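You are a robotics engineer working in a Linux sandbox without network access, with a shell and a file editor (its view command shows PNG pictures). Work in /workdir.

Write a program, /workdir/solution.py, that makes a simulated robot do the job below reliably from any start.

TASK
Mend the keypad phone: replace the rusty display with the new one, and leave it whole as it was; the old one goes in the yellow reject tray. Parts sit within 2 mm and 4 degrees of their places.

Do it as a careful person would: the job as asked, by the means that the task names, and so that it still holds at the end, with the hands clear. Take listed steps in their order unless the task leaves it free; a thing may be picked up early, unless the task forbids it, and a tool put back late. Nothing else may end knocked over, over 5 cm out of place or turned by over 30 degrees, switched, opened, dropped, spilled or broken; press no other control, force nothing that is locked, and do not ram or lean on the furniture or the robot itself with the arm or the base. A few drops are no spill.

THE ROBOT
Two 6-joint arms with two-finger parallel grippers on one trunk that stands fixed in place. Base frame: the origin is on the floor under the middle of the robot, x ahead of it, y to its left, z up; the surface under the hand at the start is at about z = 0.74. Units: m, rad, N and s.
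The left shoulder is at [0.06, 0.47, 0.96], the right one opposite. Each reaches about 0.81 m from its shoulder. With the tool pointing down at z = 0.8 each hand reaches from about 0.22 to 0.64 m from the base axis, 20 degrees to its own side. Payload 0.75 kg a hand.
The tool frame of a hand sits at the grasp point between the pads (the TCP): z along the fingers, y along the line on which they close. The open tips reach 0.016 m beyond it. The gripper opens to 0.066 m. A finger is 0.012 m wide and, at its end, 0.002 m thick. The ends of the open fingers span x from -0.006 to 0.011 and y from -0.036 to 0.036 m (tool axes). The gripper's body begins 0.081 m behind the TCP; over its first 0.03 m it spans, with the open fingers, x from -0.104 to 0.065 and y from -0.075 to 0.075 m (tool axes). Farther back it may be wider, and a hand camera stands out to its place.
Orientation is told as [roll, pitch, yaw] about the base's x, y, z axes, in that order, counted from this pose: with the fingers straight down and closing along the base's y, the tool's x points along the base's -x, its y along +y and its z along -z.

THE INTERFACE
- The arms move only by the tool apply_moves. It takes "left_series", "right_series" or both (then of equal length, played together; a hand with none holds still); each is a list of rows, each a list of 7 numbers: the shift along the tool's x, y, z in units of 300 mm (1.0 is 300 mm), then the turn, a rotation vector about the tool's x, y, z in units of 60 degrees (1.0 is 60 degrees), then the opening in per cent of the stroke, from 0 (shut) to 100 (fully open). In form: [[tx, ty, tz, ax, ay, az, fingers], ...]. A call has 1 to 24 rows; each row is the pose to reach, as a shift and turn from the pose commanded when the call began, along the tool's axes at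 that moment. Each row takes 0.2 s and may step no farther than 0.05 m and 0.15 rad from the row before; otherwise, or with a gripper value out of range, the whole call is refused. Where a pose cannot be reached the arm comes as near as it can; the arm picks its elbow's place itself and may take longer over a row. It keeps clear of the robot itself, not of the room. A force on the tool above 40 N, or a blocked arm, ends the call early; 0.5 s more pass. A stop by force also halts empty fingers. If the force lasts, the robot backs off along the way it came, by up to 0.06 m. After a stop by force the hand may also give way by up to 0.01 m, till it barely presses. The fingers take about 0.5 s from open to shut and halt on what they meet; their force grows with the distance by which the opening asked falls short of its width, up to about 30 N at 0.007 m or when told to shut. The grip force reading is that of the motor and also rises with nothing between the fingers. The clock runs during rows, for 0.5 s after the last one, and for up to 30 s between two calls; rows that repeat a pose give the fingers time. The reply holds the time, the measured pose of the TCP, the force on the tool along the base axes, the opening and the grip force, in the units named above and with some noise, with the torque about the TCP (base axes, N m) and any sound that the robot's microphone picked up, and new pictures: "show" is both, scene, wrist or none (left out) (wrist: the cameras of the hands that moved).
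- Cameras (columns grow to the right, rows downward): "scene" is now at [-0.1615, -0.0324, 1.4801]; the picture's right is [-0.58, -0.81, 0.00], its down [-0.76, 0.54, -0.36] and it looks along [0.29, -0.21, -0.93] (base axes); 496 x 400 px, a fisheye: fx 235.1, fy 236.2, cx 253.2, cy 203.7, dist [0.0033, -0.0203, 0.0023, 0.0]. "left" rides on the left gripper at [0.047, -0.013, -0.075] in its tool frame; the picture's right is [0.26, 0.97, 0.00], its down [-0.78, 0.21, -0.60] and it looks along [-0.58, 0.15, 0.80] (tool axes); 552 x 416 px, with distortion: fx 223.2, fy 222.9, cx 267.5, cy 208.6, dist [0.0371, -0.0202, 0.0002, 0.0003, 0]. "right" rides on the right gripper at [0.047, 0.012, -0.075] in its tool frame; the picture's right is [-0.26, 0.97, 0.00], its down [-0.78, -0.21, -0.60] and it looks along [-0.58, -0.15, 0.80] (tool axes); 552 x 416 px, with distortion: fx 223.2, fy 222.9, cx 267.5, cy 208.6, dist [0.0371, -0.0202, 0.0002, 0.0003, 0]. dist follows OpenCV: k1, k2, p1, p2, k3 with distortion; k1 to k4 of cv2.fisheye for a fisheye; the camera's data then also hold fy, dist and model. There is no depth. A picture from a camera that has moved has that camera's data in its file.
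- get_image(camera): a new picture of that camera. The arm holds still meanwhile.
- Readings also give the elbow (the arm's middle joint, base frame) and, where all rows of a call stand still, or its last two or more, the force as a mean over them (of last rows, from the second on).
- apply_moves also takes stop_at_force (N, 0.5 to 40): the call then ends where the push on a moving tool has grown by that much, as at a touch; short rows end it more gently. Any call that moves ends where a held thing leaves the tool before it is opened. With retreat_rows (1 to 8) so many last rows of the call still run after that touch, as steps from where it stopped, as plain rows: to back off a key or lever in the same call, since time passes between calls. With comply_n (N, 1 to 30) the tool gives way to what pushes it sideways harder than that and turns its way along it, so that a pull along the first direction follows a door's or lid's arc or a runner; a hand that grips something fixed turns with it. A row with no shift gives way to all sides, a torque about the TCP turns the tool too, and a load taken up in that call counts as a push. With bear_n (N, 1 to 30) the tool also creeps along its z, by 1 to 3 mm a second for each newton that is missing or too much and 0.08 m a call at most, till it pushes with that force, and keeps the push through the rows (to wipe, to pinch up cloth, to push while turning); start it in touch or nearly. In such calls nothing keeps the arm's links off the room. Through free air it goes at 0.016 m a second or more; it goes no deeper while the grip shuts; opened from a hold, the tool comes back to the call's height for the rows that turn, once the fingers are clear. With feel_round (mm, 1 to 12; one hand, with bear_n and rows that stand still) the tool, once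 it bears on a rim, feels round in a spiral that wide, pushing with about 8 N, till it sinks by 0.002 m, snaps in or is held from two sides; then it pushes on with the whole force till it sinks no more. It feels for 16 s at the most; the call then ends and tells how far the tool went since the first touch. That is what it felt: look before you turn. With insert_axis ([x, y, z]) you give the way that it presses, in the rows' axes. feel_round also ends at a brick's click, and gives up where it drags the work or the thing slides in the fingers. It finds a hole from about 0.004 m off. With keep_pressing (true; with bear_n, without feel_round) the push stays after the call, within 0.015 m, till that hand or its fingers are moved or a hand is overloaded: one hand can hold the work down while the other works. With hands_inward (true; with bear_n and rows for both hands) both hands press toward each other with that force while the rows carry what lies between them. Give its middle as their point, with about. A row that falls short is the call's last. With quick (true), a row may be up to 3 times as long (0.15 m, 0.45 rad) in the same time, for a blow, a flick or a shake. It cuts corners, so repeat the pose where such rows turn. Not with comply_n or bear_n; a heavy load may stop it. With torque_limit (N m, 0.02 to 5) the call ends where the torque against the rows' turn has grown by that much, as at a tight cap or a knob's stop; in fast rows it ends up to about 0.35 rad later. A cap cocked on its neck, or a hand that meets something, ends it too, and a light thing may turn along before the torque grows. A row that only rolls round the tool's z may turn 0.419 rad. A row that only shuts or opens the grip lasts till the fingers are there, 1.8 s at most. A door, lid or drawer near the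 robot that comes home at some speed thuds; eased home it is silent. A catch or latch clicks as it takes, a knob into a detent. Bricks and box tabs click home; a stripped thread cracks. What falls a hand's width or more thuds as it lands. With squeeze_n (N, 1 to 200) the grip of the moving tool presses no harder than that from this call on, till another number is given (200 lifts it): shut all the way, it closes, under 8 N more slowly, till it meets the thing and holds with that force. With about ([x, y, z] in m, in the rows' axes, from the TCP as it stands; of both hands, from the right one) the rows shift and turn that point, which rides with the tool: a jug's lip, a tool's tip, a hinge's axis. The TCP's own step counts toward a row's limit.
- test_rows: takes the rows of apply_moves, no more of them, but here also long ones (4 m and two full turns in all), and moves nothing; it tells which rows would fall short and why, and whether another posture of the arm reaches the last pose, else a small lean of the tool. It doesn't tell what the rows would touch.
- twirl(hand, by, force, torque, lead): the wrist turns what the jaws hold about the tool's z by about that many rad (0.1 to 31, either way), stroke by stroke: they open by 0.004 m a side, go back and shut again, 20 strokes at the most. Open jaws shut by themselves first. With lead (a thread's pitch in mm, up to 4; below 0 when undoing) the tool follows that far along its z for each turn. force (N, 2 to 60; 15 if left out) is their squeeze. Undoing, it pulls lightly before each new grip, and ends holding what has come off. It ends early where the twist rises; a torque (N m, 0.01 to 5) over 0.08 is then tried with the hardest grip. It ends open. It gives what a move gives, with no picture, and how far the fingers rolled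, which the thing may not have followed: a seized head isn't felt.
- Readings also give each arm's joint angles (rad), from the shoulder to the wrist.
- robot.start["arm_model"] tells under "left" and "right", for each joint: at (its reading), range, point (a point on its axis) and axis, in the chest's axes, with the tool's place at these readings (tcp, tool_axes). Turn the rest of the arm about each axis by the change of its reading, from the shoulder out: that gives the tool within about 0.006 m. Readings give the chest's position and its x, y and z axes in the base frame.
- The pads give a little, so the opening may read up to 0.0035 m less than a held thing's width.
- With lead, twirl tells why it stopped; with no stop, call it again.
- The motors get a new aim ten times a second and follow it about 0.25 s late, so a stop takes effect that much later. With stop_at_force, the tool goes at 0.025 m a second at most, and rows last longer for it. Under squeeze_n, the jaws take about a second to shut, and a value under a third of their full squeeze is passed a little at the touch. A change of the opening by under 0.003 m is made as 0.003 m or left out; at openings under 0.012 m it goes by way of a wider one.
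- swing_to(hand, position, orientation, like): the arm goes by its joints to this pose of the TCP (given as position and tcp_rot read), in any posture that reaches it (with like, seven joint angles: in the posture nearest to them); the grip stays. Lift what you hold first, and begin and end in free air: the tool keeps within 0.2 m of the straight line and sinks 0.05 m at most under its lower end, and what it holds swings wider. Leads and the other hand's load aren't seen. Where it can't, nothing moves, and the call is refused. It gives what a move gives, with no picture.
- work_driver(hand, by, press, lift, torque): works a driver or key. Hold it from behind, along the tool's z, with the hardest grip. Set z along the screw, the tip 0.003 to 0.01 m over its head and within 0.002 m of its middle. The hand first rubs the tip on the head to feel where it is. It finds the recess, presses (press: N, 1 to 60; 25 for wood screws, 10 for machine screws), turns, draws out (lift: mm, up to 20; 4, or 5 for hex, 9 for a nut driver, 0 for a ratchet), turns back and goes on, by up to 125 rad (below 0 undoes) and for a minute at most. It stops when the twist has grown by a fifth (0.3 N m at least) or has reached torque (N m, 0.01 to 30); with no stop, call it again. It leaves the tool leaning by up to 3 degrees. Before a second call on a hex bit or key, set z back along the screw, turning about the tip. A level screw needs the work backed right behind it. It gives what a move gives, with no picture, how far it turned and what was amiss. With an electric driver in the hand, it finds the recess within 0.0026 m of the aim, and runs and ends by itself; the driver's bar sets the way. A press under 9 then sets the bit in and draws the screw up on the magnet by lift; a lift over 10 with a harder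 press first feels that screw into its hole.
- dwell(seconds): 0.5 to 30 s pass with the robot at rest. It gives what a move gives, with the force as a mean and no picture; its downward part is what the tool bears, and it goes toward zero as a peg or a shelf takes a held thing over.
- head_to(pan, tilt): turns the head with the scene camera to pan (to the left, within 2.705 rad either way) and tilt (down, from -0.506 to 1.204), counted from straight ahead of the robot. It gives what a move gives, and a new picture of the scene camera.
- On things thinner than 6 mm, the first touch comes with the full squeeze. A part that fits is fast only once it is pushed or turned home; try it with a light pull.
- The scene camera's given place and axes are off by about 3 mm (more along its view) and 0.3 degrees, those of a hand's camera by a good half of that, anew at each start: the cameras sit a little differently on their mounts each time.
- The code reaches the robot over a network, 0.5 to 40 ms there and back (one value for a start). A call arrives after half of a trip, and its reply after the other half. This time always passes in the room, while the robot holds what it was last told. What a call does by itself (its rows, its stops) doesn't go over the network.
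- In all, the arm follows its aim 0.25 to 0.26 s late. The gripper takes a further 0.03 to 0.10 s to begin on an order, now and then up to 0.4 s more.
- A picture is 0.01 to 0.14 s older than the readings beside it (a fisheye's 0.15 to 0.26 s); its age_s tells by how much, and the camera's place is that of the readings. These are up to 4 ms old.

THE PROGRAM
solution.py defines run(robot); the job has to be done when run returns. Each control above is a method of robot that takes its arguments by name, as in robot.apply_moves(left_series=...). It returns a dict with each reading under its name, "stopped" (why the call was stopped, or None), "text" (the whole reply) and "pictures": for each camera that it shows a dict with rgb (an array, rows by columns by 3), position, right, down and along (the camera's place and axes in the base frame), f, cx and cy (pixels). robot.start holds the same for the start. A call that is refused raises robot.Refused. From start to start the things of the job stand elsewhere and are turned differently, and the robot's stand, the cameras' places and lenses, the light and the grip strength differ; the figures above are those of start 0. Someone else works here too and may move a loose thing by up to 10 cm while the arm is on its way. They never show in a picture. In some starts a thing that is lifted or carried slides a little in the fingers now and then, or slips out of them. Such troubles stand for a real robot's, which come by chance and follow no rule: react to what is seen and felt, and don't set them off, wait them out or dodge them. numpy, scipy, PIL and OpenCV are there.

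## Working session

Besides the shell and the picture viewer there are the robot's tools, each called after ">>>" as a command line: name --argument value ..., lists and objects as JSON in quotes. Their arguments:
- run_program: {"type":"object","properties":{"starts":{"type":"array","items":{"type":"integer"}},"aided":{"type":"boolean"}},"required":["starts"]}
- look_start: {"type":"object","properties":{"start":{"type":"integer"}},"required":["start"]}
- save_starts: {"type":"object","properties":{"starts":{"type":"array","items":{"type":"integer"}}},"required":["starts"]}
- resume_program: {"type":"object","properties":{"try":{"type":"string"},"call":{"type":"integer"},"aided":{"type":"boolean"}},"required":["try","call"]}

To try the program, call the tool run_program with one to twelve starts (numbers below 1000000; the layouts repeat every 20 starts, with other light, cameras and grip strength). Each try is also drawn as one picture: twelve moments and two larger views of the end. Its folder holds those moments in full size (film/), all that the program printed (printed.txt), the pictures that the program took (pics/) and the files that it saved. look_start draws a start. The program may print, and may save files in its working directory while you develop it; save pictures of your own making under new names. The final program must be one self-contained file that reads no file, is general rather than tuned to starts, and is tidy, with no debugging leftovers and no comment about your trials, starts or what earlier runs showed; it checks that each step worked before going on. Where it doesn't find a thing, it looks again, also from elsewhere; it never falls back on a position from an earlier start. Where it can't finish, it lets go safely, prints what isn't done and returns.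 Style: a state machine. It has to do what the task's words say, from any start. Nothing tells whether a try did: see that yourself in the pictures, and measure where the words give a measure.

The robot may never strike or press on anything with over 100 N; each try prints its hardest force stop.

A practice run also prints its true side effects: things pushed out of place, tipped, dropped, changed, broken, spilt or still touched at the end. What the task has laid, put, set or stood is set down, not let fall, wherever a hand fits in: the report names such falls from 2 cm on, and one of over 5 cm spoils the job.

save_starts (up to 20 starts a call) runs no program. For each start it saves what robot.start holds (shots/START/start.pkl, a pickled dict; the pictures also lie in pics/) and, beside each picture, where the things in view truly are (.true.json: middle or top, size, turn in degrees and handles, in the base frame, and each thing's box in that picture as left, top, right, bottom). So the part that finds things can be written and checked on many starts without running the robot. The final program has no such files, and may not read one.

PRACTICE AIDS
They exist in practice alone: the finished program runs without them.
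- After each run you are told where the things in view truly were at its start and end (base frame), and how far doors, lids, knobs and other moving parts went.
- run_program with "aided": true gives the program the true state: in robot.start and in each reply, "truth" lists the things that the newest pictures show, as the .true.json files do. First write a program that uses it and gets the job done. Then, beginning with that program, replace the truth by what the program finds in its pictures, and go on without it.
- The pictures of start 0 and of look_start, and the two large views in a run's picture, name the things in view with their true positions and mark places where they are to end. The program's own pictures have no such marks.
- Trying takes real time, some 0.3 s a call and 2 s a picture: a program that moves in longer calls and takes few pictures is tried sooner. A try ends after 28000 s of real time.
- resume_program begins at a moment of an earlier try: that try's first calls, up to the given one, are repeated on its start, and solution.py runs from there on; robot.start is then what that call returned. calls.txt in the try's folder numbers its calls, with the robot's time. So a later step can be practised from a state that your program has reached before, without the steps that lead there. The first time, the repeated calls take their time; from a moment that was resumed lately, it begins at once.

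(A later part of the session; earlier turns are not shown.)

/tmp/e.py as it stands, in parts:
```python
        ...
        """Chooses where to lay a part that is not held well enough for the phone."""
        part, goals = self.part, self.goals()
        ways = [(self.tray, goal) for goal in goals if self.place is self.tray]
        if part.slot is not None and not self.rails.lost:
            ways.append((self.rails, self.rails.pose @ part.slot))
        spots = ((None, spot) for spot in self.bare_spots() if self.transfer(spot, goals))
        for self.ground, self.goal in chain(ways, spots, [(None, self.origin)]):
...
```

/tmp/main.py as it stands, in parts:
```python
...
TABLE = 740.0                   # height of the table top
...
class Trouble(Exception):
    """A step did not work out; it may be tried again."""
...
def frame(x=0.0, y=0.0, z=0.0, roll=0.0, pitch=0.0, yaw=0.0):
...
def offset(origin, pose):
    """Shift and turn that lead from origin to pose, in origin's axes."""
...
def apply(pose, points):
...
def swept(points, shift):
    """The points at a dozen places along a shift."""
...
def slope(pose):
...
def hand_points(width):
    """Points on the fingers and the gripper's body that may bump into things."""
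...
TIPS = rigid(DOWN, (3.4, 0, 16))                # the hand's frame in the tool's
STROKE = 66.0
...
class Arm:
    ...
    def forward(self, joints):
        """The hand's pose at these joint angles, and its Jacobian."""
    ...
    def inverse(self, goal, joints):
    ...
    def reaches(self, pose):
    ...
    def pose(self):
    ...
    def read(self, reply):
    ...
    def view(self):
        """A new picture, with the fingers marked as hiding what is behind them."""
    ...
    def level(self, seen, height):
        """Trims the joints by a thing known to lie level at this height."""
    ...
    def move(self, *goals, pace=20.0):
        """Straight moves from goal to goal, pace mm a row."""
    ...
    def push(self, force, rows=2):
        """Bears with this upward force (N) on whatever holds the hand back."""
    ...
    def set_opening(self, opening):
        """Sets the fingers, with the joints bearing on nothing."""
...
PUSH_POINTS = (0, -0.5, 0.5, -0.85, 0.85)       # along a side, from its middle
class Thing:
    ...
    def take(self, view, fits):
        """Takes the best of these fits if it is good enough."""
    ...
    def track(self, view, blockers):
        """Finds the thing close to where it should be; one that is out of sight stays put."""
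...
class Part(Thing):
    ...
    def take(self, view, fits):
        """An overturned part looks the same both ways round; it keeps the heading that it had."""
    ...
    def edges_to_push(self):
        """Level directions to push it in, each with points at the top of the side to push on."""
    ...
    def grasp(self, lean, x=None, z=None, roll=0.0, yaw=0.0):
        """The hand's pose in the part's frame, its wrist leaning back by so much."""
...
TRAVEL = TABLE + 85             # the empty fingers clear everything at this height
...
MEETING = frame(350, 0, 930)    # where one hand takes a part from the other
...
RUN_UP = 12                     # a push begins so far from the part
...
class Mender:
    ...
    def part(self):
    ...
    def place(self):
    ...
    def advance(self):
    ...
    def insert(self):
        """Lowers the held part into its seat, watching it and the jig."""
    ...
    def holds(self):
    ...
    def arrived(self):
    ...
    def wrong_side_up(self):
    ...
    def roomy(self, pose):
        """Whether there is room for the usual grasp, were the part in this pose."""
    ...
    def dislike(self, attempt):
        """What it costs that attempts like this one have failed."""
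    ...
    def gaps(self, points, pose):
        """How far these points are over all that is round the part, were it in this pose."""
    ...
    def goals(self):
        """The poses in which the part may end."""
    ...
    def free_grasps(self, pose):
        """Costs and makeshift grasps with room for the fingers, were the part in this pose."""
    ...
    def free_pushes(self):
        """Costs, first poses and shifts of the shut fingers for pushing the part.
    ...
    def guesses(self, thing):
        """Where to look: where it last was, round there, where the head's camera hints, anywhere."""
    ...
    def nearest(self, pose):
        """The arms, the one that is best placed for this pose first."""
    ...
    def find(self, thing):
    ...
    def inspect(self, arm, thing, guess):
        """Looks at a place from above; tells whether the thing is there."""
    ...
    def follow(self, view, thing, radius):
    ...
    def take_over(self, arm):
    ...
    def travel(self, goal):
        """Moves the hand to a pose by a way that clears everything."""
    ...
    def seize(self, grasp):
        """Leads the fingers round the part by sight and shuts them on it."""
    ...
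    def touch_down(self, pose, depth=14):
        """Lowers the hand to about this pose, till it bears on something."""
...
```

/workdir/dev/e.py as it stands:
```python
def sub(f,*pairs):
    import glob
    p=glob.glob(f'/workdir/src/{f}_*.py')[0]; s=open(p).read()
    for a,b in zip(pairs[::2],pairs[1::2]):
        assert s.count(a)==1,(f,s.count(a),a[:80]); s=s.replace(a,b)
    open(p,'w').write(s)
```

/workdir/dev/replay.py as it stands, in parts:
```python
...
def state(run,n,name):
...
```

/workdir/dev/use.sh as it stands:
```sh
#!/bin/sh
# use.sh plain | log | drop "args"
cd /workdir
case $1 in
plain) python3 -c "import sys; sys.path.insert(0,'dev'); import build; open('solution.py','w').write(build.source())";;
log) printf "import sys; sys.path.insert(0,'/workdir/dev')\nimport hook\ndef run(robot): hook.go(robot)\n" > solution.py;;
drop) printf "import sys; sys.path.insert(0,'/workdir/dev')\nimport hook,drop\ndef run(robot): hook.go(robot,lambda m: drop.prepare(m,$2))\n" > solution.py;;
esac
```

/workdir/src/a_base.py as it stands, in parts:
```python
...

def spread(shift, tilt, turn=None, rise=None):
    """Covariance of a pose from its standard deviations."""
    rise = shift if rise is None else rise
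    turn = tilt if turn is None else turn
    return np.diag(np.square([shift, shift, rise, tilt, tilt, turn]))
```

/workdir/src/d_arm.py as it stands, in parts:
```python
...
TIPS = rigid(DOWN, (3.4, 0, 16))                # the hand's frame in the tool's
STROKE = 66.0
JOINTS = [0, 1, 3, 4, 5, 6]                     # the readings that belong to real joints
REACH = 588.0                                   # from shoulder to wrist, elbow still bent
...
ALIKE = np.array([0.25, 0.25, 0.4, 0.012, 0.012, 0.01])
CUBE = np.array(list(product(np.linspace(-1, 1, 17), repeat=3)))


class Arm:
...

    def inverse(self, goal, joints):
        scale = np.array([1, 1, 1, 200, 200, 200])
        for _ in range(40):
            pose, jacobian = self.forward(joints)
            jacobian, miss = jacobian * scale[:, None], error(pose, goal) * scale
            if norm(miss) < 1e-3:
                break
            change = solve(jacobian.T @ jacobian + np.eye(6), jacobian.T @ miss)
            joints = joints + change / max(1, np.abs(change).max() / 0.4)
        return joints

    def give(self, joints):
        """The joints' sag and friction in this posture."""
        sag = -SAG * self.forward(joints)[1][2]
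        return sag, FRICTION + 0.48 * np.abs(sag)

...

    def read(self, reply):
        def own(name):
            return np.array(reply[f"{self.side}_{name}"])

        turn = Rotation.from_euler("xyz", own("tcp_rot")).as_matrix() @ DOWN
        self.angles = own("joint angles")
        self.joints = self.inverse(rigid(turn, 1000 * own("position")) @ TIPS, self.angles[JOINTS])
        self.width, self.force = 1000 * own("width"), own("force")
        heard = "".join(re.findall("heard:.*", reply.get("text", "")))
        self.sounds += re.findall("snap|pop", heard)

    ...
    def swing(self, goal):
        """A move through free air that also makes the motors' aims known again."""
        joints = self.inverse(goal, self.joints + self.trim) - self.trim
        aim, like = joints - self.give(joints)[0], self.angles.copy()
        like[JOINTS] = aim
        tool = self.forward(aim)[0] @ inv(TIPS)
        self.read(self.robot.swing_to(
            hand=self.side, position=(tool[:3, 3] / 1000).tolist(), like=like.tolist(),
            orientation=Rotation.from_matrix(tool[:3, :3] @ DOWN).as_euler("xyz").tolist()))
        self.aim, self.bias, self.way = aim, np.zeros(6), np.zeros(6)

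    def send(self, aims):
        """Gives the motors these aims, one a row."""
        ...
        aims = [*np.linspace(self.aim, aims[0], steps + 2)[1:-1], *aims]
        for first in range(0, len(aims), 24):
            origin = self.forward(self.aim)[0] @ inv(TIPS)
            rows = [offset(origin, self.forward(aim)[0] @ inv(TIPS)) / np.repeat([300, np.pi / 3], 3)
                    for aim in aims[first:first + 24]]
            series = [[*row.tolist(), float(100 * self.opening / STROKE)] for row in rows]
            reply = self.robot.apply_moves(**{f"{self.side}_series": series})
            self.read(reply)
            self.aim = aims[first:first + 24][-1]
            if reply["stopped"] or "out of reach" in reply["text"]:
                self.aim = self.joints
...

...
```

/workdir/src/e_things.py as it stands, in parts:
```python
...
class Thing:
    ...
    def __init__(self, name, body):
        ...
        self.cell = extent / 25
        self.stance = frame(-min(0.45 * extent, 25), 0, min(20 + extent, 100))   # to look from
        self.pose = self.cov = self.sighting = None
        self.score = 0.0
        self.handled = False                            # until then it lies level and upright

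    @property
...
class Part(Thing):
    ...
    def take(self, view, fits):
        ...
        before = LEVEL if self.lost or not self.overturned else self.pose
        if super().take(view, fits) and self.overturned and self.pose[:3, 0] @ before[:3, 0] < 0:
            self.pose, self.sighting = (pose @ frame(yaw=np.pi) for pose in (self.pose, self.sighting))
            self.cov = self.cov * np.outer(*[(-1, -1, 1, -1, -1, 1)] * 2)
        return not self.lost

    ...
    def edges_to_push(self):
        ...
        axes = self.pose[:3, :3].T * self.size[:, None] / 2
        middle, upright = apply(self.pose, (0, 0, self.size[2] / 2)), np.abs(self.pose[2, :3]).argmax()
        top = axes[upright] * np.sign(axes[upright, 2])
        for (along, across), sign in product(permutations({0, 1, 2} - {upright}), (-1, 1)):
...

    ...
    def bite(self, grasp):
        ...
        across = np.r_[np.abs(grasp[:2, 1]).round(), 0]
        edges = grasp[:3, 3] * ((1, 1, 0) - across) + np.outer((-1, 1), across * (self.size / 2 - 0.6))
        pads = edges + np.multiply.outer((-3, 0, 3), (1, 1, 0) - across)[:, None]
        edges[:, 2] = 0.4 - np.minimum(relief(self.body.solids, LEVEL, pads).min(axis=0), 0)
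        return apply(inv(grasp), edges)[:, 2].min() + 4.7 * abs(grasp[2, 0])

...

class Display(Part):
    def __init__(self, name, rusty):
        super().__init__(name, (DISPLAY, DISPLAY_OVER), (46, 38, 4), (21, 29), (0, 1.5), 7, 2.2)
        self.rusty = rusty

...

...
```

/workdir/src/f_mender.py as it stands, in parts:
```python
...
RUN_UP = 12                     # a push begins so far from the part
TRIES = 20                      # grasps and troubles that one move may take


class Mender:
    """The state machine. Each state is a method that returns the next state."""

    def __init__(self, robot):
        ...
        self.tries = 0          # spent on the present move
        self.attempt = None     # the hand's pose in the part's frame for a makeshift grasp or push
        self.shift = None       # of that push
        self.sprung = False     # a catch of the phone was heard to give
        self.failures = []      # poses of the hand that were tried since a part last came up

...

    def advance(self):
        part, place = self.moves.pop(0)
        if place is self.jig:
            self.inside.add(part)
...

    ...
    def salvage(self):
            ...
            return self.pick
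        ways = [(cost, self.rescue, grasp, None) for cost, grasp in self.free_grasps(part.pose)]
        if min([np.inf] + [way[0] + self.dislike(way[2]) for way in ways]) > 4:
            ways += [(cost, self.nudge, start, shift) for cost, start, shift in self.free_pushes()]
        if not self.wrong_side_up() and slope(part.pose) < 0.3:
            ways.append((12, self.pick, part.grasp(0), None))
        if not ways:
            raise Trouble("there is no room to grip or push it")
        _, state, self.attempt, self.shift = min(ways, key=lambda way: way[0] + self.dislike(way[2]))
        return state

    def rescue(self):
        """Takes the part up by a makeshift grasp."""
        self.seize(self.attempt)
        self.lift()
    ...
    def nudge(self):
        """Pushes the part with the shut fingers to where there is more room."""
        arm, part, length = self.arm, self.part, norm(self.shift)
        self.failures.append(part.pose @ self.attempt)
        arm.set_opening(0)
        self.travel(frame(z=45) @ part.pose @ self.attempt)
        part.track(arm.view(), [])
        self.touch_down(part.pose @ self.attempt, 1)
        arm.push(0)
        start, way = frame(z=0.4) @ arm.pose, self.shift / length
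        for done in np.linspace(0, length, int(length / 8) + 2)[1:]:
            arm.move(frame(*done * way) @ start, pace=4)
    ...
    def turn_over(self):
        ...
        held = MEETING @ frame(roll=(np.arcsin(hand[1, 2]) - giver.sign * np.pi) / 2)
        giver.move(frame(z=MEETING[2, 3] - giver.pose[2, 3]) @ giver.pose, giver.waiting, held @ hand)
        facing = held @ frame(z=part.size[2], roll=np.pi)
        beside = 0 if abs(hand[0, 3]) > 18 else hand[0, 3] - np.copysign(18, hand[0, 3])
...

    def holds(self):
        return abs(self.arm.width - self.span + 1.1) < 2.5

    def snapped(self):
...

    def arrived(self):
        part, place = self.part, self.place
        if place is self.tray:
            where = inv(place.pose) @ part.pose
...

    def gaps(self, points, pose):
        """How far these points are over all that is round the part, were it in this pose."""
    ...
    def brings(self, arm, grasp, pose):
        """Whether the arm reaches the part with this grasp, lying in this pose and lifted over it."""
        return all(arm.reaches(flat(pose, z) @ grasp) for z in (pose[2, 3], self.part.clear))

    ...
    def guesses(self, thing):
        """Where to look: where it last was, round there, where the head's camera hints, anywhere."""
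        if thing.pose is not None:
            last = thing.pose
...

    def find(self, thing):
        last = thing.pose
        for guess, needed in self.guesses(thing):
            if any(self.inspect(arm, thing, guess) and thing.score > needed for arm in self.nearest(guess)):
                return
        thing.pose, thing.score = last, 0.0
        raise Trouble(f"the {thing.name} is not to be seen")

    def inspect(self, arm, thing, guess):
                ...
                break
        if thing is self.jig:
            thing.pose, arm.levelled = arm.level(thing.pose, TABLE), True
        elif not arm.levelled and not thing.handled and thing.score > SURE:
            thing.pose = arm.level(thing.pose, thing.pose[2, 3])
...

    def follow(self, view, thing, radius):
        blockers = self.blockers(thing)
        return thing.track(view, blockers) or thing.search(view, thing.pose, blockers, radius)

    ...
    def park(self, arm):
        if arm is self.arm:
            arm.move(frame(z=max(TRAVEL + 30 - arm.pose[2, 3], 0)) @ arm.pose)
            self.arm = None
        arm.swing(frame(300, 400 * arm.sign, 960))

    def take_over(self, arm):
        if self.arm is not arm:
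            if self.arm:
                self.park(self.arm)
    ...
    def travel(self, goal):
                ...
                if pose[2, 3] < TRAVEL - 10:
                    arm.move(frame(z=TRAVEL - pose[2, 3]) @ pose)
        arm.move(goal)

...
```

View /workdir/pics/v.png

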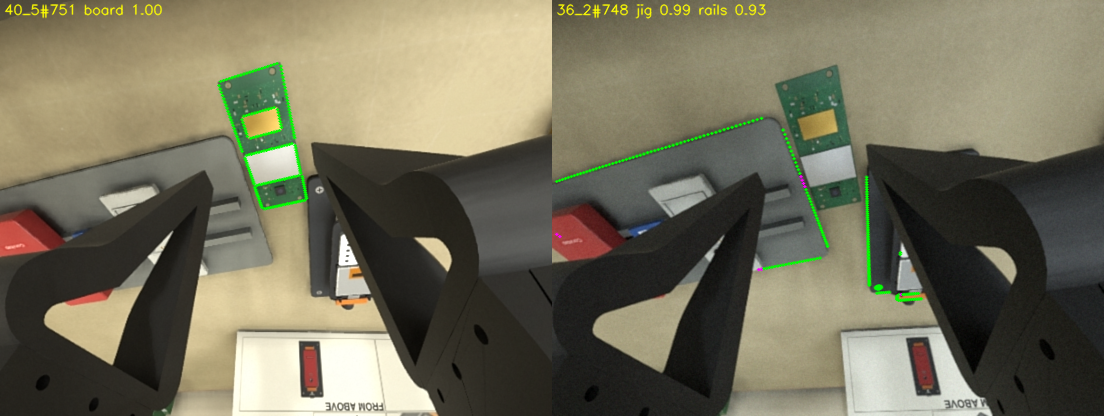

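```bash
cd /workdir/dev; cat > /tmp/q.py <<'E'
import sys; sys.path.insert(0,'/workdir/dev')
from replay import *
for run,n in (('40_5',748),('36_2',748)):
    m=state(run,n,'board'); p=m.part
    way,spots=list(p.edges_to_push())[3]
    print(run,m.arm.side,fp(p.pose),fp(m.rails.pose),fp(m.jig.pose))
    for a,s in zip(PUSH_POINTS,spots):
        if a>=0: continue
        sh=(RUN_UP+8)*way
        for lean in (0,.25,-.3):
            st=frame(*(s-RUN_UP*way-(0,0,.7)),0,-lean)
            g=m.gaps(swept(apply(st,hand_points(0)),sh),p.pose)
            print(a,lean,s.round(1),g.min().round(2),np.unravel_index(g.argmin(),g.shape),[(x.reaches(st),x.reaches(frame(*sh)@st)) for x in m.arms])
E
python3 /tmp/q.py
```

```text
40_5 right [271.55 -184.24 740.39 | 7 -5 109] [337.37 -328.94 741.80 | 1 7 85] [387.53 -116.91 738.92 | -2 -5 -18]
-0.5 0 [ 247.  -208.1  741.2] -5.66 (np.int64(4), np.int64(14)) [(np.True_, np.True_), (np.False_, np.False_)]
-0.5 0.25 [ 247.  -208.1  741.2] -4.5 (np.int64(2), np.int64(61)) [(np.False_, np.False_), (np.False_, np.False_)]
-0.5 -0.3 [ 247.  -208.1  741.2] -7.04 (np.int64(2), np.int64(61)) [(np.True_, np.True_), (np.False_, np.False_)]
-0.85 0 [ 228.2 -210.1  741.1] 0.44 (np.int64(0), np.int64(9)) [(np.False_, np.False_), (np.False_, np.False_)]
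-0.85 0.25 [ 228.2 -210.1  741.1] -0.72 (np.int64(0), np.int64(9)) [(np.False_, np.False_), (np.False_, np.False_)]
-0.85 -0.3 [ 228.2 -210.1  741.1] -0.94 (np.int64(0), np.int64(13)) [(np.True_, np.True_), (np.False_, np.False_)]
36_2 right [283.53 -144.63 737.98 | 11 -6 99] [338.47 -288.72 740.77 | 6 10 121] [386.44 -71.87 738.67 | 3 -2 -12]
-0.5 0 [ 258.7 -168.2  738.7] -7.91 (np.int64(6), np.int64(9)) [(np.True_, np.True_), (np.False_, np.False_)]
-0.5 0.25 [ 258.7 -168.2  738.7] -9.07 (np.int64(6), np.int64(9)) [(np.False_, np.False_), (np.False_, np.False_)]
-0.5 -0.3 [ 258.7 -168.2  738.7] -9.2 (np.int64(6), np.int64(13)) [(np.True_, np.True_), (np.False_, np.False_)]
-0.85 0 [ 239.9 -170.1  738.6] 0.45 (np.int64(0), np.int64(9)) [(np.False_, np.False_), (np.False_, np.False_)]
-0.85 0.25 [ 239.9 -170.1  738.6] -0.7 (np.int64(0), np.int64(9)) [(np.False_, np.False_), (np.False_, np.False_)]
-0.85 -0.3 [ 239.9 -170.1  738.6] -4.39 (np.int64(1), np.int64(67)) [(np.True_, np.True_), (np.False_, np.False_)]
```

```bash
cd /workdir/dev; python3 - <<'E'
from e import sub
sub('f','''                start = frame(*(spot - (0, 0, depth)), roll, -lean)
''','''                start = frame(*(spot + (0, 0, TIP * abs(np.sin(lean)) - depth)), roll, -lean)
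''')
sub('b','''def finger_lines(width, side):
    """Tip corners of a finger, and how its near and far outlines run up from them."""
    y = side * width / 2
    return (np.array([-4.67, y + side * 3.89, 0]), np.array([-6.36, side * 11.71, 30]),
            np.array([4.67, y, 0]), np.array([11.0, side * 3.07, 30]))
''','''TIP = 4.67                      # half the width of a fingertip


def finger_lines(width, side):
    """Tip corners of a finger, and how its near and far outlines run up from them."""
    y = side * width / 2
    return (np.array([-TIP, y + side * 3.89, 0]), np.array([-6.36, side * 11.71, 30]),
            np.array([TIP, y, 0]), np.array([11.0, side * 3.07, 30]))
''',
'''    over = np.all((local[..., :2] > solids[:, 0:4:2] - 1) & (local[..., :2] < solids[:, 1:4:2] + 1), -1)
''','''    low, high = solids[:, 0:4:2] - 1, solids[:, 1:4:2] + 1
    over = np.all((low < local[..., :2]) & (local[..., :2] < high), axis=-1)
''')
sub('e','z += 4.7 * abs','z += TIP * abs','+ 4.7 * abs(grasp[2, 0])','+ TIP * abs(grasp[2, 0])')
E
python3 replay.py 40_5:748:board 36_2:748:board
```

```text
40_5:748:board  1.00 [-114.74 -69.40 1.93 | 8 1 127] handy False
  grasps 17 13.3 b0.8 [-30.00 0.00 0.30 | 0 0 3142] 13.5 b0.8 [-36.00 0.00 0.30 | 0 0 3142]
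  pushes 27 10.1 [-45.92 -33.02 -0.66 | 11 304 -109] [-2. 20.  0.] 14.6 [65.97 -0.03 -2.96 | -6 4 -109] [-20.  -2.  -0.] 3.0s
36_2:748:board  1.00 [-102.00 -73.99 -0.35 | 8 -5 111] handy False
  grasps 4 14.9 b0.8 [-48.00 0.00 1.46 | 0 250 0] 15.9 b1.0 [-48.00 0.00 2.54 | 0 500 0]
  pushes 121 15.4 [65.95 -0.06 -2.99 | -10 7 -99] [-20.  -2.  -0.] 15.6 [65.95 -0.06 -2.99 | -10 7 -99] [-32.  -3.  -0.] 5.6s
```

```bash
cd /workdir/dev; python3 - <<'E'
from e import sub
sub('d','''        for first in range(0, len(aims), 24):
            origin = self.forward(self.aim)[0] @ inv(TIPS)
            rows = [offset(origin, self.forward(aim)[0] @ inv(TIPS)) / np.repeat([300, np.pi / 3], 3)
                    for aim in aims[first:first + 24]]
            series = [[*row.tolist(), float(100 * self.opening / STROKE)] for row in rows]
            reply = self.robot.apply_moves(**{f"{self.side}_series": series})
            self.read(reply)
            self.aim = aims[first:first + 24][-1]
''','''        for first in range(0, len(aims), 24):
            batch, origin = aims[first:first + 24], self.tool(self.aim)
            rows = [offset(origin, self.tool(aim)) / ROW_UNITS for aim in batch]
            series = [[*row.tolist(), float(100 * self.opening / STROKE)] for row in rows]
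            reply = self.robot.apply_moves(**{f"{self.side}_series": series})
            self.read(reply)
            self.aim = batch[-1]
''',
'''        tool = self.forward(aim)[0] @ inv(TIPS)
''','''        tool = self.tool(aim)
''',
'''    def give(self, joints):''','''    def tool(self, joints):
        """The pose of the interface's tool frame at these joint angles."""
        return self.forward(joints)[0] @ inv(TIPS)

    def give(self, joints):''',
'''STROKE = 66.0
''','''STROKE = 66.0                                   # of the gripper
ROW_UNITS = np.repeat([300, np.pi / 3], 3)
''',
'''    def inverse(self, goal, joints):
''','''    def inverse(self, goal, joints):
        """The joint angles near these at which the hand has the goal's pose."""
''',
'''    def read(self, reply):
''','''    def read(self, reply):
        """Takes this arm's readings, and the sounds of the phone's catches, from a reply."""
''',
'''CUBE = np.array(list(product(np.linspace(-1, 1, 17), repeat=3)))
''','''CUBE = np.array(list(product(np.linspace(-1, 1, 17), repeat=3)))    # shifts to choose from
''')
sub('e','''        if super().take(view, fits) and self.overturned and self.pose[:3, 0] @ before[:3, 0] < 0:
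            self.pose, self.sighting = (pose @ frame(yaw=np.pi) for pose in (self.pose, self.sighting))
''','''        if super().take(view, fits) and self.overturned and self.pose[:3, 0] @ before[:3, 0] < 0:
            self.pose = self.pose @ frame(yaw=np.pi)
            self.sighting = self.sighting @ frame(yaw=np.pi)
''',
'''        middle, upright = apply(self.pose, (0, 0, self.size[2] / 2)), np.abs(self.pose[2, :3]).argmax()
''','''        middle = apply(self.pose, (0, 0, self.size[2] / 2))
        upright = np.abs(self.pose[2, :3]).argmax()
''',
'''        edges = grasp[:3, 3] * ((1, 1, 0) - across) + np.outer((-1, 1), across * (self.size / 2 - 0.6))
        pads = edges + np.multiply.outer((-3, 0, 3), (1, 1, 0) - across)[:, None]
''','''        along = (1, 1, 0) - across
        edges = grasp[:3, 3] * along + np.outer((-1, 1), across * (self.size / 2 - 0.6))
        pads = edges + np.outer((-3, 0, 3), along)[:, None]
''',
'''        self.pose = self.cov = self.sighting = None
        self.score = 0.0
        self.handled = False                            # until then it lies level and upright
''','''        self.pose = self.cov = None
        self.sighting = None    # its pose in the frame of the camera that last saw it
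        self.score = 0.0
        self.handled = False    # until then it lies level and upright
''',
'''class Display(Part):
''','''class Display(Part):
    """One of the two displays, which are told apart by the rust."""

''')
sub('f','''        _, state, self.attempt, self.shift = min(ways, key=lambda way: way[0] + self.dislike(way[2]))
        return state
''','''        best = min(ways, key=self.cost)
        self.remedy = best
        return best.state
''',
'''        ways = [(cost, self.rescue, grasp, None) for cost, grasp in self.free_grasps(part.pose)]
        if min([np.inf] + [way[0] + self.dislike(way[2]) for way in ways]) > 4:
            ways += [(cost, self.nudge, start, shift) for cost, start, shift in self.free_pushes()]
        if not self.wrong_side_up() and slope(part.pose) < 0.3:
            ways.append((12, self.pick, part.grasp(0), None))
        if not ways:
            raise Trouble("there is no room to grip or push it")
        best = min(ways, key=self.cost)
        self.remedy = best
        return best.state
''','''        remedies = [Remedy(self.rescue, *grasp) for grasp in self.free_grasps(part.pose)]
        if min(map(self.cost, remedies), default=np.inf) > 4:
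            remedies += [Remedy(self.nudge, *push) for push in self.free_pushes()]
        if not self.wrong_side_up() and slope(part.pose) < 0.3:
            remedies.append(Remedy(self.pick, 12, part.grasp(0)))
        if not remedies:
            raise Trouble("there is no room to grip or push it")
        self.remedy = min(remedies, key=self.cost)
        return self.remedy.state
''',
'''        self.attempt = None     # the hand's pose in the part's frame for a makeshift grasp or push
        self.shift = None       # of that push
''','''        self.remedy = None      # chosen for a part that lies badly
''',
'''TRIES = 20                      # grasps and troubles that one move may take
''','''TRIES = 20                      # grasps and troubles that one move may take

# A way to get at a part: the hand's pose in the part's frame, and its shift if it is to push.
Remedy = namedtuple("Remedy", "state cost hand shift", defaults=[None])
''',
'self.seize(self.attempt)','self.seize(self.remedy.hand)',
'''        arm, part, length = self.arm, self.part, norm(self.shift)
        self.failures.append(part.pose @ self.attempt)
        arm.set_opening(0)
        self.travel(frame(z=45) @ part.pose @ self.attempt)
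        part.track(arm.view(), [])
        self.touch_down(part.pose @ self.attempt, 1)
        arm.push(0)
        start, way = frame(z=0.4) @ arm.pose, self.shift / length
''','''        arm, part, hand, length = self.arm, self.part, self.remedy.hand, norm(self.remedy.shift)
        self.failures.append(part.pose @ hand)
        arm.set_opening(0)
        self.travel(frame(z=45) @ part.pose @ hand)
        part.track(arm.view(), [])
        self.touch_down(part.pose @ hand, 1)
        arm.push(0)
        start, way = frame(z=0.4) @ arm.pose, self.remedy.shift / length
''',
'''    def gaps(self, points, pose):''','''    def cost(self, remedy):
        return remedy.cost + self.dislike(remedy.hand)

    def gaps(self, points, pose):''',
'''        giver.move(frame(z=MEETING[2, 3] - giver.pose[2, 3]) @ giver.pose, giver.waiting, held @ hand)
''','''        giver.move(at_height(giver.pose, MEETING[2, 3]), giver.waiting, held @ hand)
''',
'''        part, goals = self.part, self.goals()
        ways = [(self.tray, goal) for goal in goals if self.place is self.tray and not self.tray.lost]
        if part.slot is not None and not self.rails.lost and self.roomy(self.rails.pose @ part.slot):
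            ways.append((self.rails, self.rails.pose @ part.slot))
''','''        part, goals, rails, ways = self.part, self.goals(), self.rails, []
        if self.place is self.tray and not self.tray.lost:
            ways = [(self.tray, goal) for goal in goals]
        elif part.slot is not None and not rails.lost and self.roomy(rails.pose @ part.slot):
            ways = [(rails, rails.pose @ part.slot)]
''',
'''        """Whether the arm reaches the part with this grasp, lying in this pose and lifted over it."""
''','''        """Whether the arm reaches the part with this grasp, in this pose and lifted over it."""
''',
'''        """Where to look: where it last was, round there, where the head's camera hints, anywhere."""
''','''        """Where to look, and how well the thing has to show there.

        First where it last was, then round there, then where the head's camera hints, then all
        over the work area.
        """
''',
'''    def find(self, thing):
        last = thing.pose
        for guess, needed in self.guesses(thing):
            if any(self.inspect(arm, thing, guess) and thing.score > needed for arm in self.nearest(guess)):
                return
''','''    def find(self, thing):
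        """Looks here and there till a hand's camera shows the thing."""
        last = thing.pose
        for guess, needed in self.guesses(thing):
            for arm in self.nearest(guess):
                if self.inspect(arm, thing, guess) and thing.score > needed:
                    return
''',
'''            arm.move(frame(z=max(TRAVEL + 30 - arm.pose[2, 3], 0)) @ arm.pose)
''','''            arm.move(at_height(arm.pose, max(TRAVEL + 30, arm.pose[2, 3])))
''',
'''                    arm.move(frame(z=TRAVEL - pose[2, 3]) @ pose)
''','''                    arm.move(at_height(pose, TRAVEL))
''',
'''        if thing is self.jig:
            thing.pose, arm.levelled = arm.level(thing.pose, TABLE), True
''','''        return self.calibrate(arm, thing)

    def calibrate(self, arm, thing):
        """Trims the arm's readings by a thing just seen; tells whether that is still in sight."""
        if thing is self.jig:
            thing.pose, arm.levelled = arm.level(thing.pose, TABLE), True
''',
'''    def holds(self):
''','''    def holds(self):
        """Whether the fingers stand as wide as they do on the part."""
''',
'''    def arrived(self):
''','''    def arrived(self):
        """Whether the part was last seen lying properly in its place."""
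''',
'''    def advance(self):
''','''    def advance(self):
        """Goes on to the next move."""
''',
'''    def take_over(self, arm):
''','''    def take_over(self, arm):
        """Makes this the arm that works; the other one gets out of its way."""
''',
'''    def follow(self, view, thing, radius):
''','''    def follow(self, view, thing, radius):
        """Finds the thing in this view, where it should be or else within this radius."""
''')
sub('a','''def spread(shift''','''def at_height(pose, z):
    return frame(z=z - pose[2, 3]) @ pose


def spread(shift''')
E
cd ..; awk 'length>100{print FILENAME":"FNR": "length}' src/*.py; grep -n "attempt\|\.shift" src/*.py dev/hook.py; dev/use.sh plain; python3 -c "import solution"; python3 dev/replay.py 40_5:748:board; dev/use.sh log
```

```text
src/f_mender.py:153:        arm, part, hand, length = self.arm, self.part, self.remedy.hand, norm(self.remedy.shift)
src/f_mender.py:160:        start, way = frame(z=0.4) @ arm.pose, self.remedy.shift / length
src/f_mender.py:315:    def dislike(self, attempt):
src/f_mender.py:316:        """What it costs that attempts like this one have failed."""
src/f_mender.py:317:        misses = [offset(other, self.part.pose @ attempt) for other in self.failures]
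40_5:748:board  1.00 [-114.74 -69.40 1.93 | 8 1 127] handy False
  grasps 17 13.3 b0.8 [-30.00 0.00 0.30 | 0 0 3142] 13.5 b0.8 [-36.00 0.00 0.30 | 0 0 3142]
  pushes 27 10.1 [-45.92 -33.02 -0.66 | 11 304 -109] [-2. 20.  0.] 14.6 [65.97 -0.03 -2.96 | -6 4 -109] [-20.  -2.  -0.] 2.9s
```

>>> run_program --starts '[60,61,62,63,64,65,66,67,68,69]'

```text
start 60: the program ran to its end; ended at 648 s after 621 calls; force stops 0; side effects: none; picture: runs/043_start60/film.png
truly, at the start (base frame, m): new display middle [0.464, 0.107, 0.757], turned -99.0 degrees; front shell middle [0.385, -0.11, 0.771], turned -90.0 degrees; battery cover middle [0.385, -0.11, 0.778], turned -90.0 degrees; rejects top [0.305, 0.08, 0.744], turned -87.0 degrees; parts board middle [0.355, -0.31, 0.747], turned -90.0 degrees; yellow reject tray middle [0.305, 0.08, 0.751], turned -87.0 degrees; parts board middle [0.464, 0.107, 0.747], turned -98.0 degrees; leaflet middle [0.686, -0.011, 0.873], turned -98.0 degrees; yellow lead middle [0.289, 0.375, 0.742]
truly, at the end (base frame, m): new display middle [0.406, -0.11, 0.771], turned -90.0 degrees; front shell middle [0.385, -0.11, 0.771], turned -90.0 degrees; battery cover middle [0.385, -0.11, 0.778], turned -90.0 degrees; rusty display middle [0.306, 0.082, 0.746], turned -41.0 degrees; rejects top [0.305, 0.08, 0.744], turned -87.0 degrees; yellow lead middle [0.289, 0.375, 0.742]; parts board middle [0.355, -0.31, 0.747], turned -90.0 degrees; yellow wide plug middle [0.431, 0.396, 0.744], turned -90.0 degrees; orange keypad phone middle [0.546, 0.328, 0.772], turned -90.0 degrees; purple phone middle [0.567, 0.416, 0.772], turned -90.0 degrees; green phone middle [0.564, 0.504, 0.772], turned -90.0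 degrees; yellow reject tray middle [0.305, 0.08, 0.751], turned -87.0 degrees; parts board middle [0.464, 0.107, 0.747], turned -98.0 degrees

start 61: the program ran to its end; ended at 609 s after 633 calls; force stops 0; side effects: none; picture: runs/043_start61/film.png
truly, at the start (base frame, m): new display middle [0.517, 0.182, 0.757], turned -116.0 degrees; battery cover middle [0.485, -0.06, 0.778], turned -90.0 degrees; rejects top [0.419, 0.047, 0.744], turned -173.0 degrees; parts board middle [0.455, -0.26, 0.747], turned -90.0 degrees; yellow reject tray middle [0.419, 0.047, 0.751], turned -173.0 degrees; parts board middle [0.517, 0.182, 0.747], turned -115.0 degrees
truly, at the end (base frame, m): new display middle [0.506, -0.06, 0.771], turned -90.0 degrees; phone board middle [0.485, -0.06, 0.775], turned -90.0 degrees; front shell middle [0.485, -0.06, 0.771], turned -90.0 degrees; battery cover middle [0.485, -0.06, 0.778], turned -90.0 degrees; rusty display middle [0.421, 0.044, 0.746], turned -173.0 degrees; rejects top [0.419, 0.047, 0.744], turned -173.0 degrees; yellow lead middle [0.389, 0.425, 0.742]; parts board middle [0.455, -0.26, 0.747], turned -90.0 degrees; yellow wide plug middle [0.531, 0.446, 0.744], turned -90.0 degrees; parts board middle [0.517, 0.182, 0.747], turned -115.0 degrees; orange keypad phone middle [0.646, 0.378, 0.772], turned -90.0 degrees; purple phone middle [0.667, 0.466, 0.772], turned -90.0 degrees; yellow reject tray middle [0.419, 0.047, 0.751], turned -173.0 degrees; green phone middle [0.664, 0.554, 0.772], turned -90.0 degrees

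start 62: the program ran to its end; ended at 558 s after 574 calls; force stops 0; side effects: none; picture: runs/043_start62/film.png
truly, at the start (base frame, m): new display middle [0.479, 0.135, 0.757], turned -94.0 degrees; front shell middle [0.385, -0.06, 0.771], turned -90.0 degrees; battery cover middle [0.385, -0.06, 0.778], turned -90.0 degrees; rejects top [0.305, 0.13, 0.744], turned -87.0 degrees; yellow reject tray middle [0.305, 0.13, 0.751], turned -87.0 degrees; parts board middle [0.355, -0.26, 0.747], turned -90.0 degrees; parts board middle [0.479, 0.135, 0.747], turned -93.0 degrees; leaflet middle [0.672, 0.061, 0.873], turned -91.0 degrees; yellow small plug middle [0.431, 0.404, 0.744], turned -90.0 degrees; yellow lead middle [0.289, 0.425, 0.742]; orange keypad phone middle [0.546, 0.378, 0.772], turned -90.0 degrees; yellow wide plug middle [0.43, 0.446, 0.744], turned -90.0 degrees
truly, at the end (base frame, m): new display middle [0.406, -0.06, 0.771], turned -90.0 degrees; front shell middle [0.385, -0.06, 0.771], turned -90.0 degrees; battery cover middle [0.385, -0.06, 0.778], turned -90.0 degrees; rusty display middle [0.31, 0.129, 0.746], turned -87.0 degrees; rejects top [0.305, 0.13, 0.744], turned -87.0 degrees; yellow lead middle [0.289, 0.425, 0.742]; parts board middle [0.355, -0.26, 0.747], turned -90.0 degrees; orange keypad phone middle [0.546, 0.378, 0.772], turned -90.0 degrees; purple phone middle [0.567, 0.466, 0.772], turned -90.0 degrees; yellow reject tray middle [0.305, 0.13, 0.751], turned -87.0 degrees; green phone middle [0.564, 0.554, 0.772], turned -90.0 degrees; parts board middle [0.479, 0.135, 0.747], turned -93.0 degrees

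start 63: the program ran to its end; ended at 593 s after 618 calls; force stops 0; side effects: none; picture: runs/043_start63/film.png
truly, at the start (base frame, m): new display middle [0.445, 0.033, 0.757], turned -121.0 degrees; front shell middle [0.385, -0.16, 0.771], turned -90.0 degrees; battery cover middle [0.385, -0.16, 0.778], turned -90.0 degrees; rejects top [0.305, 0.03, 0.744], turned -87.0 degrees; yellow reject tray middle [0.305, 0.03, 0.751], turned -87.0 degrees; parts board middle [0.445, 0.033, 0.747], turned -120.0 degrees; parts board middle [0.355, -0.36, 0.747], turned -90.0 degrees; leaflet middle [0.66, -0.118, 0.873], turned -83.0 degrees; yellow small plug middle [0.431, 0.304, 0.744], turned -90.0 degrees; orange keypad phone middle [0.546, 0.278, 0.772], turned -90.0 degrees; yellow lead middle [0.289, 0.325, 0.742]; yellow wide plug middle [0.431, 0.346, 0.744], turned -90.0 degrees; purple phone middle [0.567, 0.366, 0.772], turned -90.0 degrees
truly, at the end (base frame, m): new display middle [0.406, -0.16, 0.771], turned -90.0 degrees; front shell middle [0.385, -0.16, 0.771], turned -90.0 degrees; battery cover middle [0.385, -0.16, 0.778], turned -90.0 degrees; rusty display middle [0.306, 0.034, 0.746], turned -87.0 degrees; rejects top [0.305, 0.03, 0.744], turned -87.0 degrees; yellow lead middle [0.289, 0.325, 0.742]; parts board middle [0.355, -0.359, 0.747], turned -90.0 degrees; yellow wide plug middle [0.431, 0.346, 0.744], turned -90.0 degrees; green phone middle [0.564, 0.454, 0.772], turned -90.0 degrees; purple phone middle [0.567, 0.366, 0.772], turned -90.0 degrees; orange keypad phone middle [0.546, 0.278, 0.772], turned -90.0 degrees; yellow reject tray middle [0.305, 0.03, 0.751], turned -87.0 degrees

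start 64: the program ran to its end; ended at 528 s after 572 calls; force stops 0; side effects: none; picture: runs/043_start64/film.png
truly, at the start (base frame, m): new display middle [0.455, 0.105, 0.757], turned -66.0 degrees; front shell middle [0.385, -0.11, 0.771], turned -90.0 degrees; battery cover middle [0.385, -0.11, 0.778], turned -90.0 degrees; rejects top [0.305, 0.08, 0.744], turned -87.0 degrees; parts board middle [0.455, 0.105, 0.747], turned -65.0 degrees; yellow reject tray middle [0.305, 0.08, 0.751], turned -87.0 degrees; yellow small plug middle [0.431, 0.354, 0.744], turned -90.0 degrees; orange keypad phone middle [0.546, 0.328, 0.772], turned -90.0 degrees; parts board middle [0.355, -0.31, 0.747], turned -90.0 degrees; yellow lead middle [0.289, 0.375, 0.742]; yellow wide plug middle [0.431, 0.396, 0.744], turned -90.0 degrees; leaflet middle [0.676, -0.044, 0.873], turned -78.0 degrees; purple phone middle [0.567, 0.416, 0.772], turned -90.0 degrees; brown pin plug middle [0.435, 0.472, 0.744], turned -90.0 degrees; green phone middle [0.564, 0.504, 0.772], turned -90.0 degrees
truly, at the end (base frame, m): new display middle [0.406, -0.11, 0.771], turned -90.0 degrees; front shell middle [0.385, -0.11, 0.771], turned -90.0 degrees; battery cover middle [0.385, -0.11, 0.778], turned -90.0 degrees; rusty display middle [0.307, 0.081, 0.746], turned -41.0 degrees; rejects top [0.305, 0.08, 0.744], turned -87.0 degrees; yellow lead middle [0.289, 0.375, 0.742]; parts board middle [0.355, -0.31, 0.747], turned -90.0 degrees; yellow wide plug middle [0.431, 0.396, 0.744], turned -90.0 degrees; orange keypad phone middle [0.546, 0.328, 0.772], turned -90.0 degrees; purple phone middle [0.567, 0.416, 0.772], turned -90.0 degrees; green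 phone middle [0.564, 0.504, 0.772], turned -90.0 degrees; yellow reject tray middle [0.305, 0.08, 0.751], turned -87.0 degrees; parts board middle [0.455, 0.105, 0.747], turned -65.0 degrees

start 65: the program ran to its end; ended at 531 s after 548 calls; force stops 0; side effects: none; picture: runs/043_start65/film.png
truly, at the start (base frame, m): new display middle [0.432, 0.109, 0.757], turned -75.0 degrees; front shell middle [0.385, -0.11, 0.771], turned -90.0 degrees; battery cover middle [0.385, -0.11, 0.778], turned -90.0 degrees; rejects top [0.305, 0.08, 0.744], turned -87.0 degrees; parts board middle [0.355, -0.31, 0.747], turned -90.0 degrees; yellow reject tray middle [0.305, 0.08, 0.751], turned -87.0 degrees; parts board middle [0.432, 0.109, 0.747], turned -74.0 degrees; yellow small plug middle [0.431, 0.354, 0.744], turned -90.0 degrees; yellow lead middle [0.289, 0.375, 0.742]; leaflet middle [0.681, -0.075, 0.873], turned -100.0 degrees; orange keypad phone middle [0.546, 0.328, 0.772], turned -90.0 degrees; yellow wide plug middle [0.43, 0.396, 0.744], turned -90.0 degrees
truly, at the end (base frame, m): new display middle [0.406, -0.11, 0.771], turned -90.0 degrees; front shell middle [0.385, -0.11, 0.771], turned -90.0 degrees; battery cover middle [0.385, -0.11, 0.778], turned -90.0 degrees; rusty display middle [0.306, 0.081, 0.746], turned -64.0 degrees; rejects top [0.305, 0.08, 0.744], turned -87.0 degrees; yellow lead middle [0.289, 0.375, 0.742]; parts board middle [0.355, -0.31, 0.747], turned -90.0 degrees; orange keypad phone middle [0.546, 0.328, 0.772], turned -90.0 degrees; purple phone middle [0.567, 0.416, 0.772], turned -90.0 degrees; green phone middle [0.564, 0.504, 0.772], turned -90.0 degrees; parts board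 middle [0.432, 0.109, 0.747], turned -74.0 degrees; yellow reject tray middle [0.305, 0.08, 0.751], turned -87.0 degrees

start 66: the program ran to its end; ended at 509 s after 523 calls; force stops 0; side effects: none; picture: runs/043_start66/film.png
truly, at the start (base frame, m): new display middle [0.429, 0.104, 0.757], turned -92.0 degrees; front shell middle [0.385, -0.11, 0.771], turned -90.0 degrees; battery cover middle [0.385, -0.11, 0.778], turned -90.0 degrees; rejects top [0.305, 0.08, 0.744], turned -87.0 degrees; yellow reject tray middle [0.305, 0.08, 0.751], turned -87.0 degrees; parts board middle [0.429, 0.104, 0.747], turned -91.0 degrees; parts board middle [0.355, -0.31, 0.747], turned -90.0 degrees; leaflet middle [0.612, -0.177, 0.873], turned -89.0 degrees; yellow small plug middle [0.431, 0.354, 0.744], turned -90.0 degrees; orange keypad phone middle [0.546, 0.328, 0.772], turned -90.0 degrees; yellow lead middle [0.289, 0.375, 0.742]; yellow wide plug middle [0.431, 0.396, 0.744], turned -90.0 degrees
truly, at the end (base frame, m): new display middle [0.406, -0.11, 0.771], turned -90.0 degrees; front shell middle [0.385, -0.11, 0.771], turned -90.0 degrees; battery cover middle [0.385, -0.11, 0.778], turned -90.0 degrees; rusty display middle [0.306, 0.081, 0.746], turned -179.0 degrees; rejects top [0.305, 0.08, 0.744], turned -87.0 degrees; yellow lead middle [0.289, 0.375, 0.742]; parts board middle [0.355, -0.31, 0.747], turned -90.0 degrees; orange keypad phone middle [0.546, 0.328, 0.772], turned -90.0 degrees; purple phone middle [0.567, 0.416, 0.772], turned -90.0 degrees; green phone middle [0.564, 0.504, 0.772], turned -90.0 degrees; yellow reject tray middle [0.305, 0.08, 0.751], turned -87.0 degrees; parts board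 middle [0.429, 0.104, 0.747], turned -91.0 degrees; leaflet middle [0.612, -0.177, 0.873], turned -89.0 degrees

start 67: the program ran to its end; ended at 646 s after 732 calls; force stops 0; side effects: none; picture: runs/043_start67/film.png
truly, at the start (base frame, m): new display middle [0.426, 0.137, 0.757], turned -100.0 degrees; front shell middle [0.435, -0.11, 0.771], turned -90.0 degrees; battery cover middle [0.435, -0.11, 0.778], turned -90.0 degrees; rejects top [0.374, 0.009, 0.744], turned -84.0 degrees; parts board middle [0.426, 0.137, 0.747], turned -99.0 degrees; yellow reject tray middle [0.374, 0.009, 0.751], turned -84.0 degrees; parts board middle [0.405, -0.31, 0.747], turned -90.0 degrees; yellow lead middle [0.339, 0.375, 0.742]; leaflet middle [0.661, -0.188, 0.873], turned -89.0 degrees; yellow wide plug middle [0.481, 0.396, 0.744], turned -90.0 degrees; orange keypad phone middle [0.596, 0.328, 0.772], turned -90.0 degrees
truly, at the end (base frame, m): new display middle [0.456, -0.11, 0.771], turned -90.0 degrees; phone board middle [0.435, -0.11, 0.775], turned -90.0 degrees; front shell middle [0.435, -0.11, 0.771], turned -90.0 degrees; battery cover middle [0.435, -0.11, 0.778], turned -90.0 degrees; rusty display middle [0.375, 0.012, 0.746], turned -80.0 degrees; rejects top [0.374, 0.009, 0.744], turned -84.0 degrees; yellow lead middle [0.339, 0.375, 0.742]; parts board middle [0.405, -0.31, 0.747], turned -90.0 degrees; orange keypad phone middle [0.596, 0.328, 0.772], turned -90.0 degrees; parts board middle [0.426, 0.137, 0.747], turned -99.0 degrees; purple phone middle [0.617, 0.416, 0.772], turned -90.0 degrees; green phone middle [0.614, 0.504, 0.772], turned -90.0 degrees; leaflet middle [0.661, -0.188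, 0.873], turned -89.0 degrees

start 68: the program ran to its end; ended at 669 s after 705 calls; force stops 0; side effects: none; picture: runs/043_start68/film.png
truly, at the start (base frame, m): new display middle [0.524, 0.049, 0.757], turned -76.0 degrees; battery cover middle [0.435, -0.06, 0.778], turned -90.0 degrees; rejects top [0.355, 0.13, 0.744], turned -87.0 degrees; parts board middle [0.405, -0.26, 0.747], turned -90.0 degrees; yellow reject tray middle [0.355, 0.13, 0.751], turned -87.0 degrees; parts board middle [0.524, 0.049, 0.747], turned -75.0 degrees
truly, at the end (base frame, m): new display middle [0.456, -0.06, 0.771], turned -90.0 degrees; front shell middle [0.435, -0.06, 0.771], turned -90.0 degrees; battery cover middle [0.435, -0.06, 0.778], turned -89.0 degrees; rusty display middle [0.358, 0.127, 0.746], turned -87.0 degrees; rejects top [0.356, 0.126, 0.744], turned -87.0 degrees; yellow lead middle [0.339, 0.425, 0.742]; parts board middle [0.405, -0.26, 0.747], turned -90.0 degrees; yellow reject tray middle [0.356, 0.126, 0.751], turned -87.0 degrees; orange keypad phone middle [0.596, 0.378, 0.772], turned -90.0 degrees; purple phone middle [0.617, 0.466, 0.772], turned -90.0 degrees; green phone middle [0.614, 0.554, 0.772], turned -90.0 degrees

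start 69: the program ran to its end; ended at 508 s after 534 calls; force stops 0; side effects: none; picture: runs/043_start69/film.png
truly, at the start (base frame, m): new display middle [0.493, 0.017, 0.757], turned -75.0 degrees; front shell middle [0.435, -0.21, 0.771], turned -90.0 degrees; battery cover middle [0.435, -0.21, 0.778], turned -90.0 degrees; rejects top [0.355, -0.02, 0.744], turned -87.0 degrees; yellow reject tray middle [0.355, -0.02, 0.751], turned -87.0 degrees; parts board middle [0.493, 0.017, 0.747], turned -74.0 degrees; parts board middle [0.405, -0.41, 0.747], turned -90.0 degrees; yellow lead middle [0.339, 0.275, 0.742]; leaflet middle [0.673, -0.198, 0.873], turned -91.0 degrees; orange keypad phone middle [0.596, 0.228, 0.772], turned -90.0 degrees; yellow wide plug middle [0.481, 0.296, 0.744], turned -90.0 degrees; brown pin plug middle [0.485, 0.372, 0.744], turned -90.0 degrees
truly, at the end (base frame, m): new display middle [0.456, -0.21, 0.771], turned -90.0 degrees; front shell middle [0.435, -0.21, 0.771], turned -90.0 degrees; battery cover middle [0.435, -0.21, 0.778], turned -90.0 degrees; rusty display middle [0.355, -0.02, 0.746], turned -87.0 degrees; rejects top [0.355, -0.02, 0.744], turned -87.0 degrees; parts board middle [0.405, -0.41, 0.747], turned -90.0 degrees; yellow lead middle [0.339, 0.275, 0.742]; brown pin plug middle [0.485, 0.372, 0.744], turned -90.0 degrees; yellow wide plug middle [0.481, 0.296, 0.744], turned -90.0 degrees; yellow small plug middle [0.481, 0.254, 0.744], turned -90.0 degrees; green phone middle [0.614, 0.404, 0.772], turned -90.0 degrees; purple phone middle [0.617, 0.316, 0.772], turned -90.0 degrees; orange keypad phone middle [0.596, 0.228, 0.772], turned -90.0 degrees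; leaflet middle [0.673, -0.198, 0.873], turned -91.0 degrees; yellow reject tray middle [0.355, -0.02, 0.751], turned -87.0 degrees
```

```bash
cd /workdir; python3 dev/sm.py 43; grep -h "PRINT" runs/043_*/log.txt; ls runs/043_start68 runs/043_start68/film
```

```text
043_60  cov:L bat:L cha:L boa:L rus:L new:LIg boa:Ig cha:IgP bat:LFIg cov:IgP END#618 
043_61  cov:L bat:L cha:L boa:L rus:LL new:LIg boa:Ig cha:IgP bat:Ig cov:IgP END#630 
043_62  cov:L bat:L cha:L boa:L rus:LL new:LIg boa:Ig cha:IgP bat:Ig cov:IgP END#571 
043_63  cov:L bat:L cha:L boa:L rus:L new:<new display is not to be seen>#216LIg boa:Ig cha:IgP bat:Ig cov:IgP END#615 
043_64  cov:L bat:L cha:L boa:L rus:L new:LIg boa:Ig cha:IgP bat:Ig cov:IgP END#569 
043_65  cov:L bat:L cha:L boa:L rus:L new:LIg boa:Ig cha:IgP bat:Ig cov:IgP END#545 
043_66  cov:L bat:L cha:L boa:L rus:L new:LIg boa:Ig cha:IgP bat:Ig cov:IgP END#520 
043_67  cov:L bat:L<SLIP>#63 cha:L boa:L rus:L(thud)<SLIP>#158 new:L<SLIP>#193Ig boa:Ig cha:IgP bat:Ig cov:IgIgIgIgP END#729 
043_68  cov:L bat:L cha:L boa:L rus:LL new:LIg boa:Ig cha:IgP bat:<SLIP>#504Ig cov:IggP END#702 
043_69  cov:L bat:L<SLIP>#67L cha:L boa:L rus:L new:LIg boa:Ig cha:IgP bat:Ig cov:IgP END#531 
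PRINT new display to jig: the new display is not to be seen
PRINT battery to rails: the right arm stopped: stopped in row 17 (right hand): the held thing left the tool; the commanded pose is now the measured one
PRINT rusty display to reject tray: the right arm stopped: stopped in row 13 (right hand): the held thing left the tool; the commanded pose is now the measured one
PRINT new display to jig: the left arm stopped: stopped in row 20 (left hand): the held thing left the tool; the commanded pose is now the measured one
PRINT battery to jig: the right arm stopped: stopped in row 5 (right hand): the held thing left the tool; the commanded pose is now the measured one
PRINT battery to rails: the right arm stopped: stopped in row 17 (right hand): the held thing left the tool; the commanded pose is now the measured one
runs/043_start68:
calls.txt
film
film.png
log.txt
mot.pkl
pics
printed.txt
rec.pkl
solution.py

runs/043_start68/film:
00_0s.png
01_28s.png
02_63s.png
03_99s.png
04_139s.png
05_185s.png
06_231s.png
07_302s.png
08_395s.png
09_489s.png
10_573s.png
11_669s.png
```

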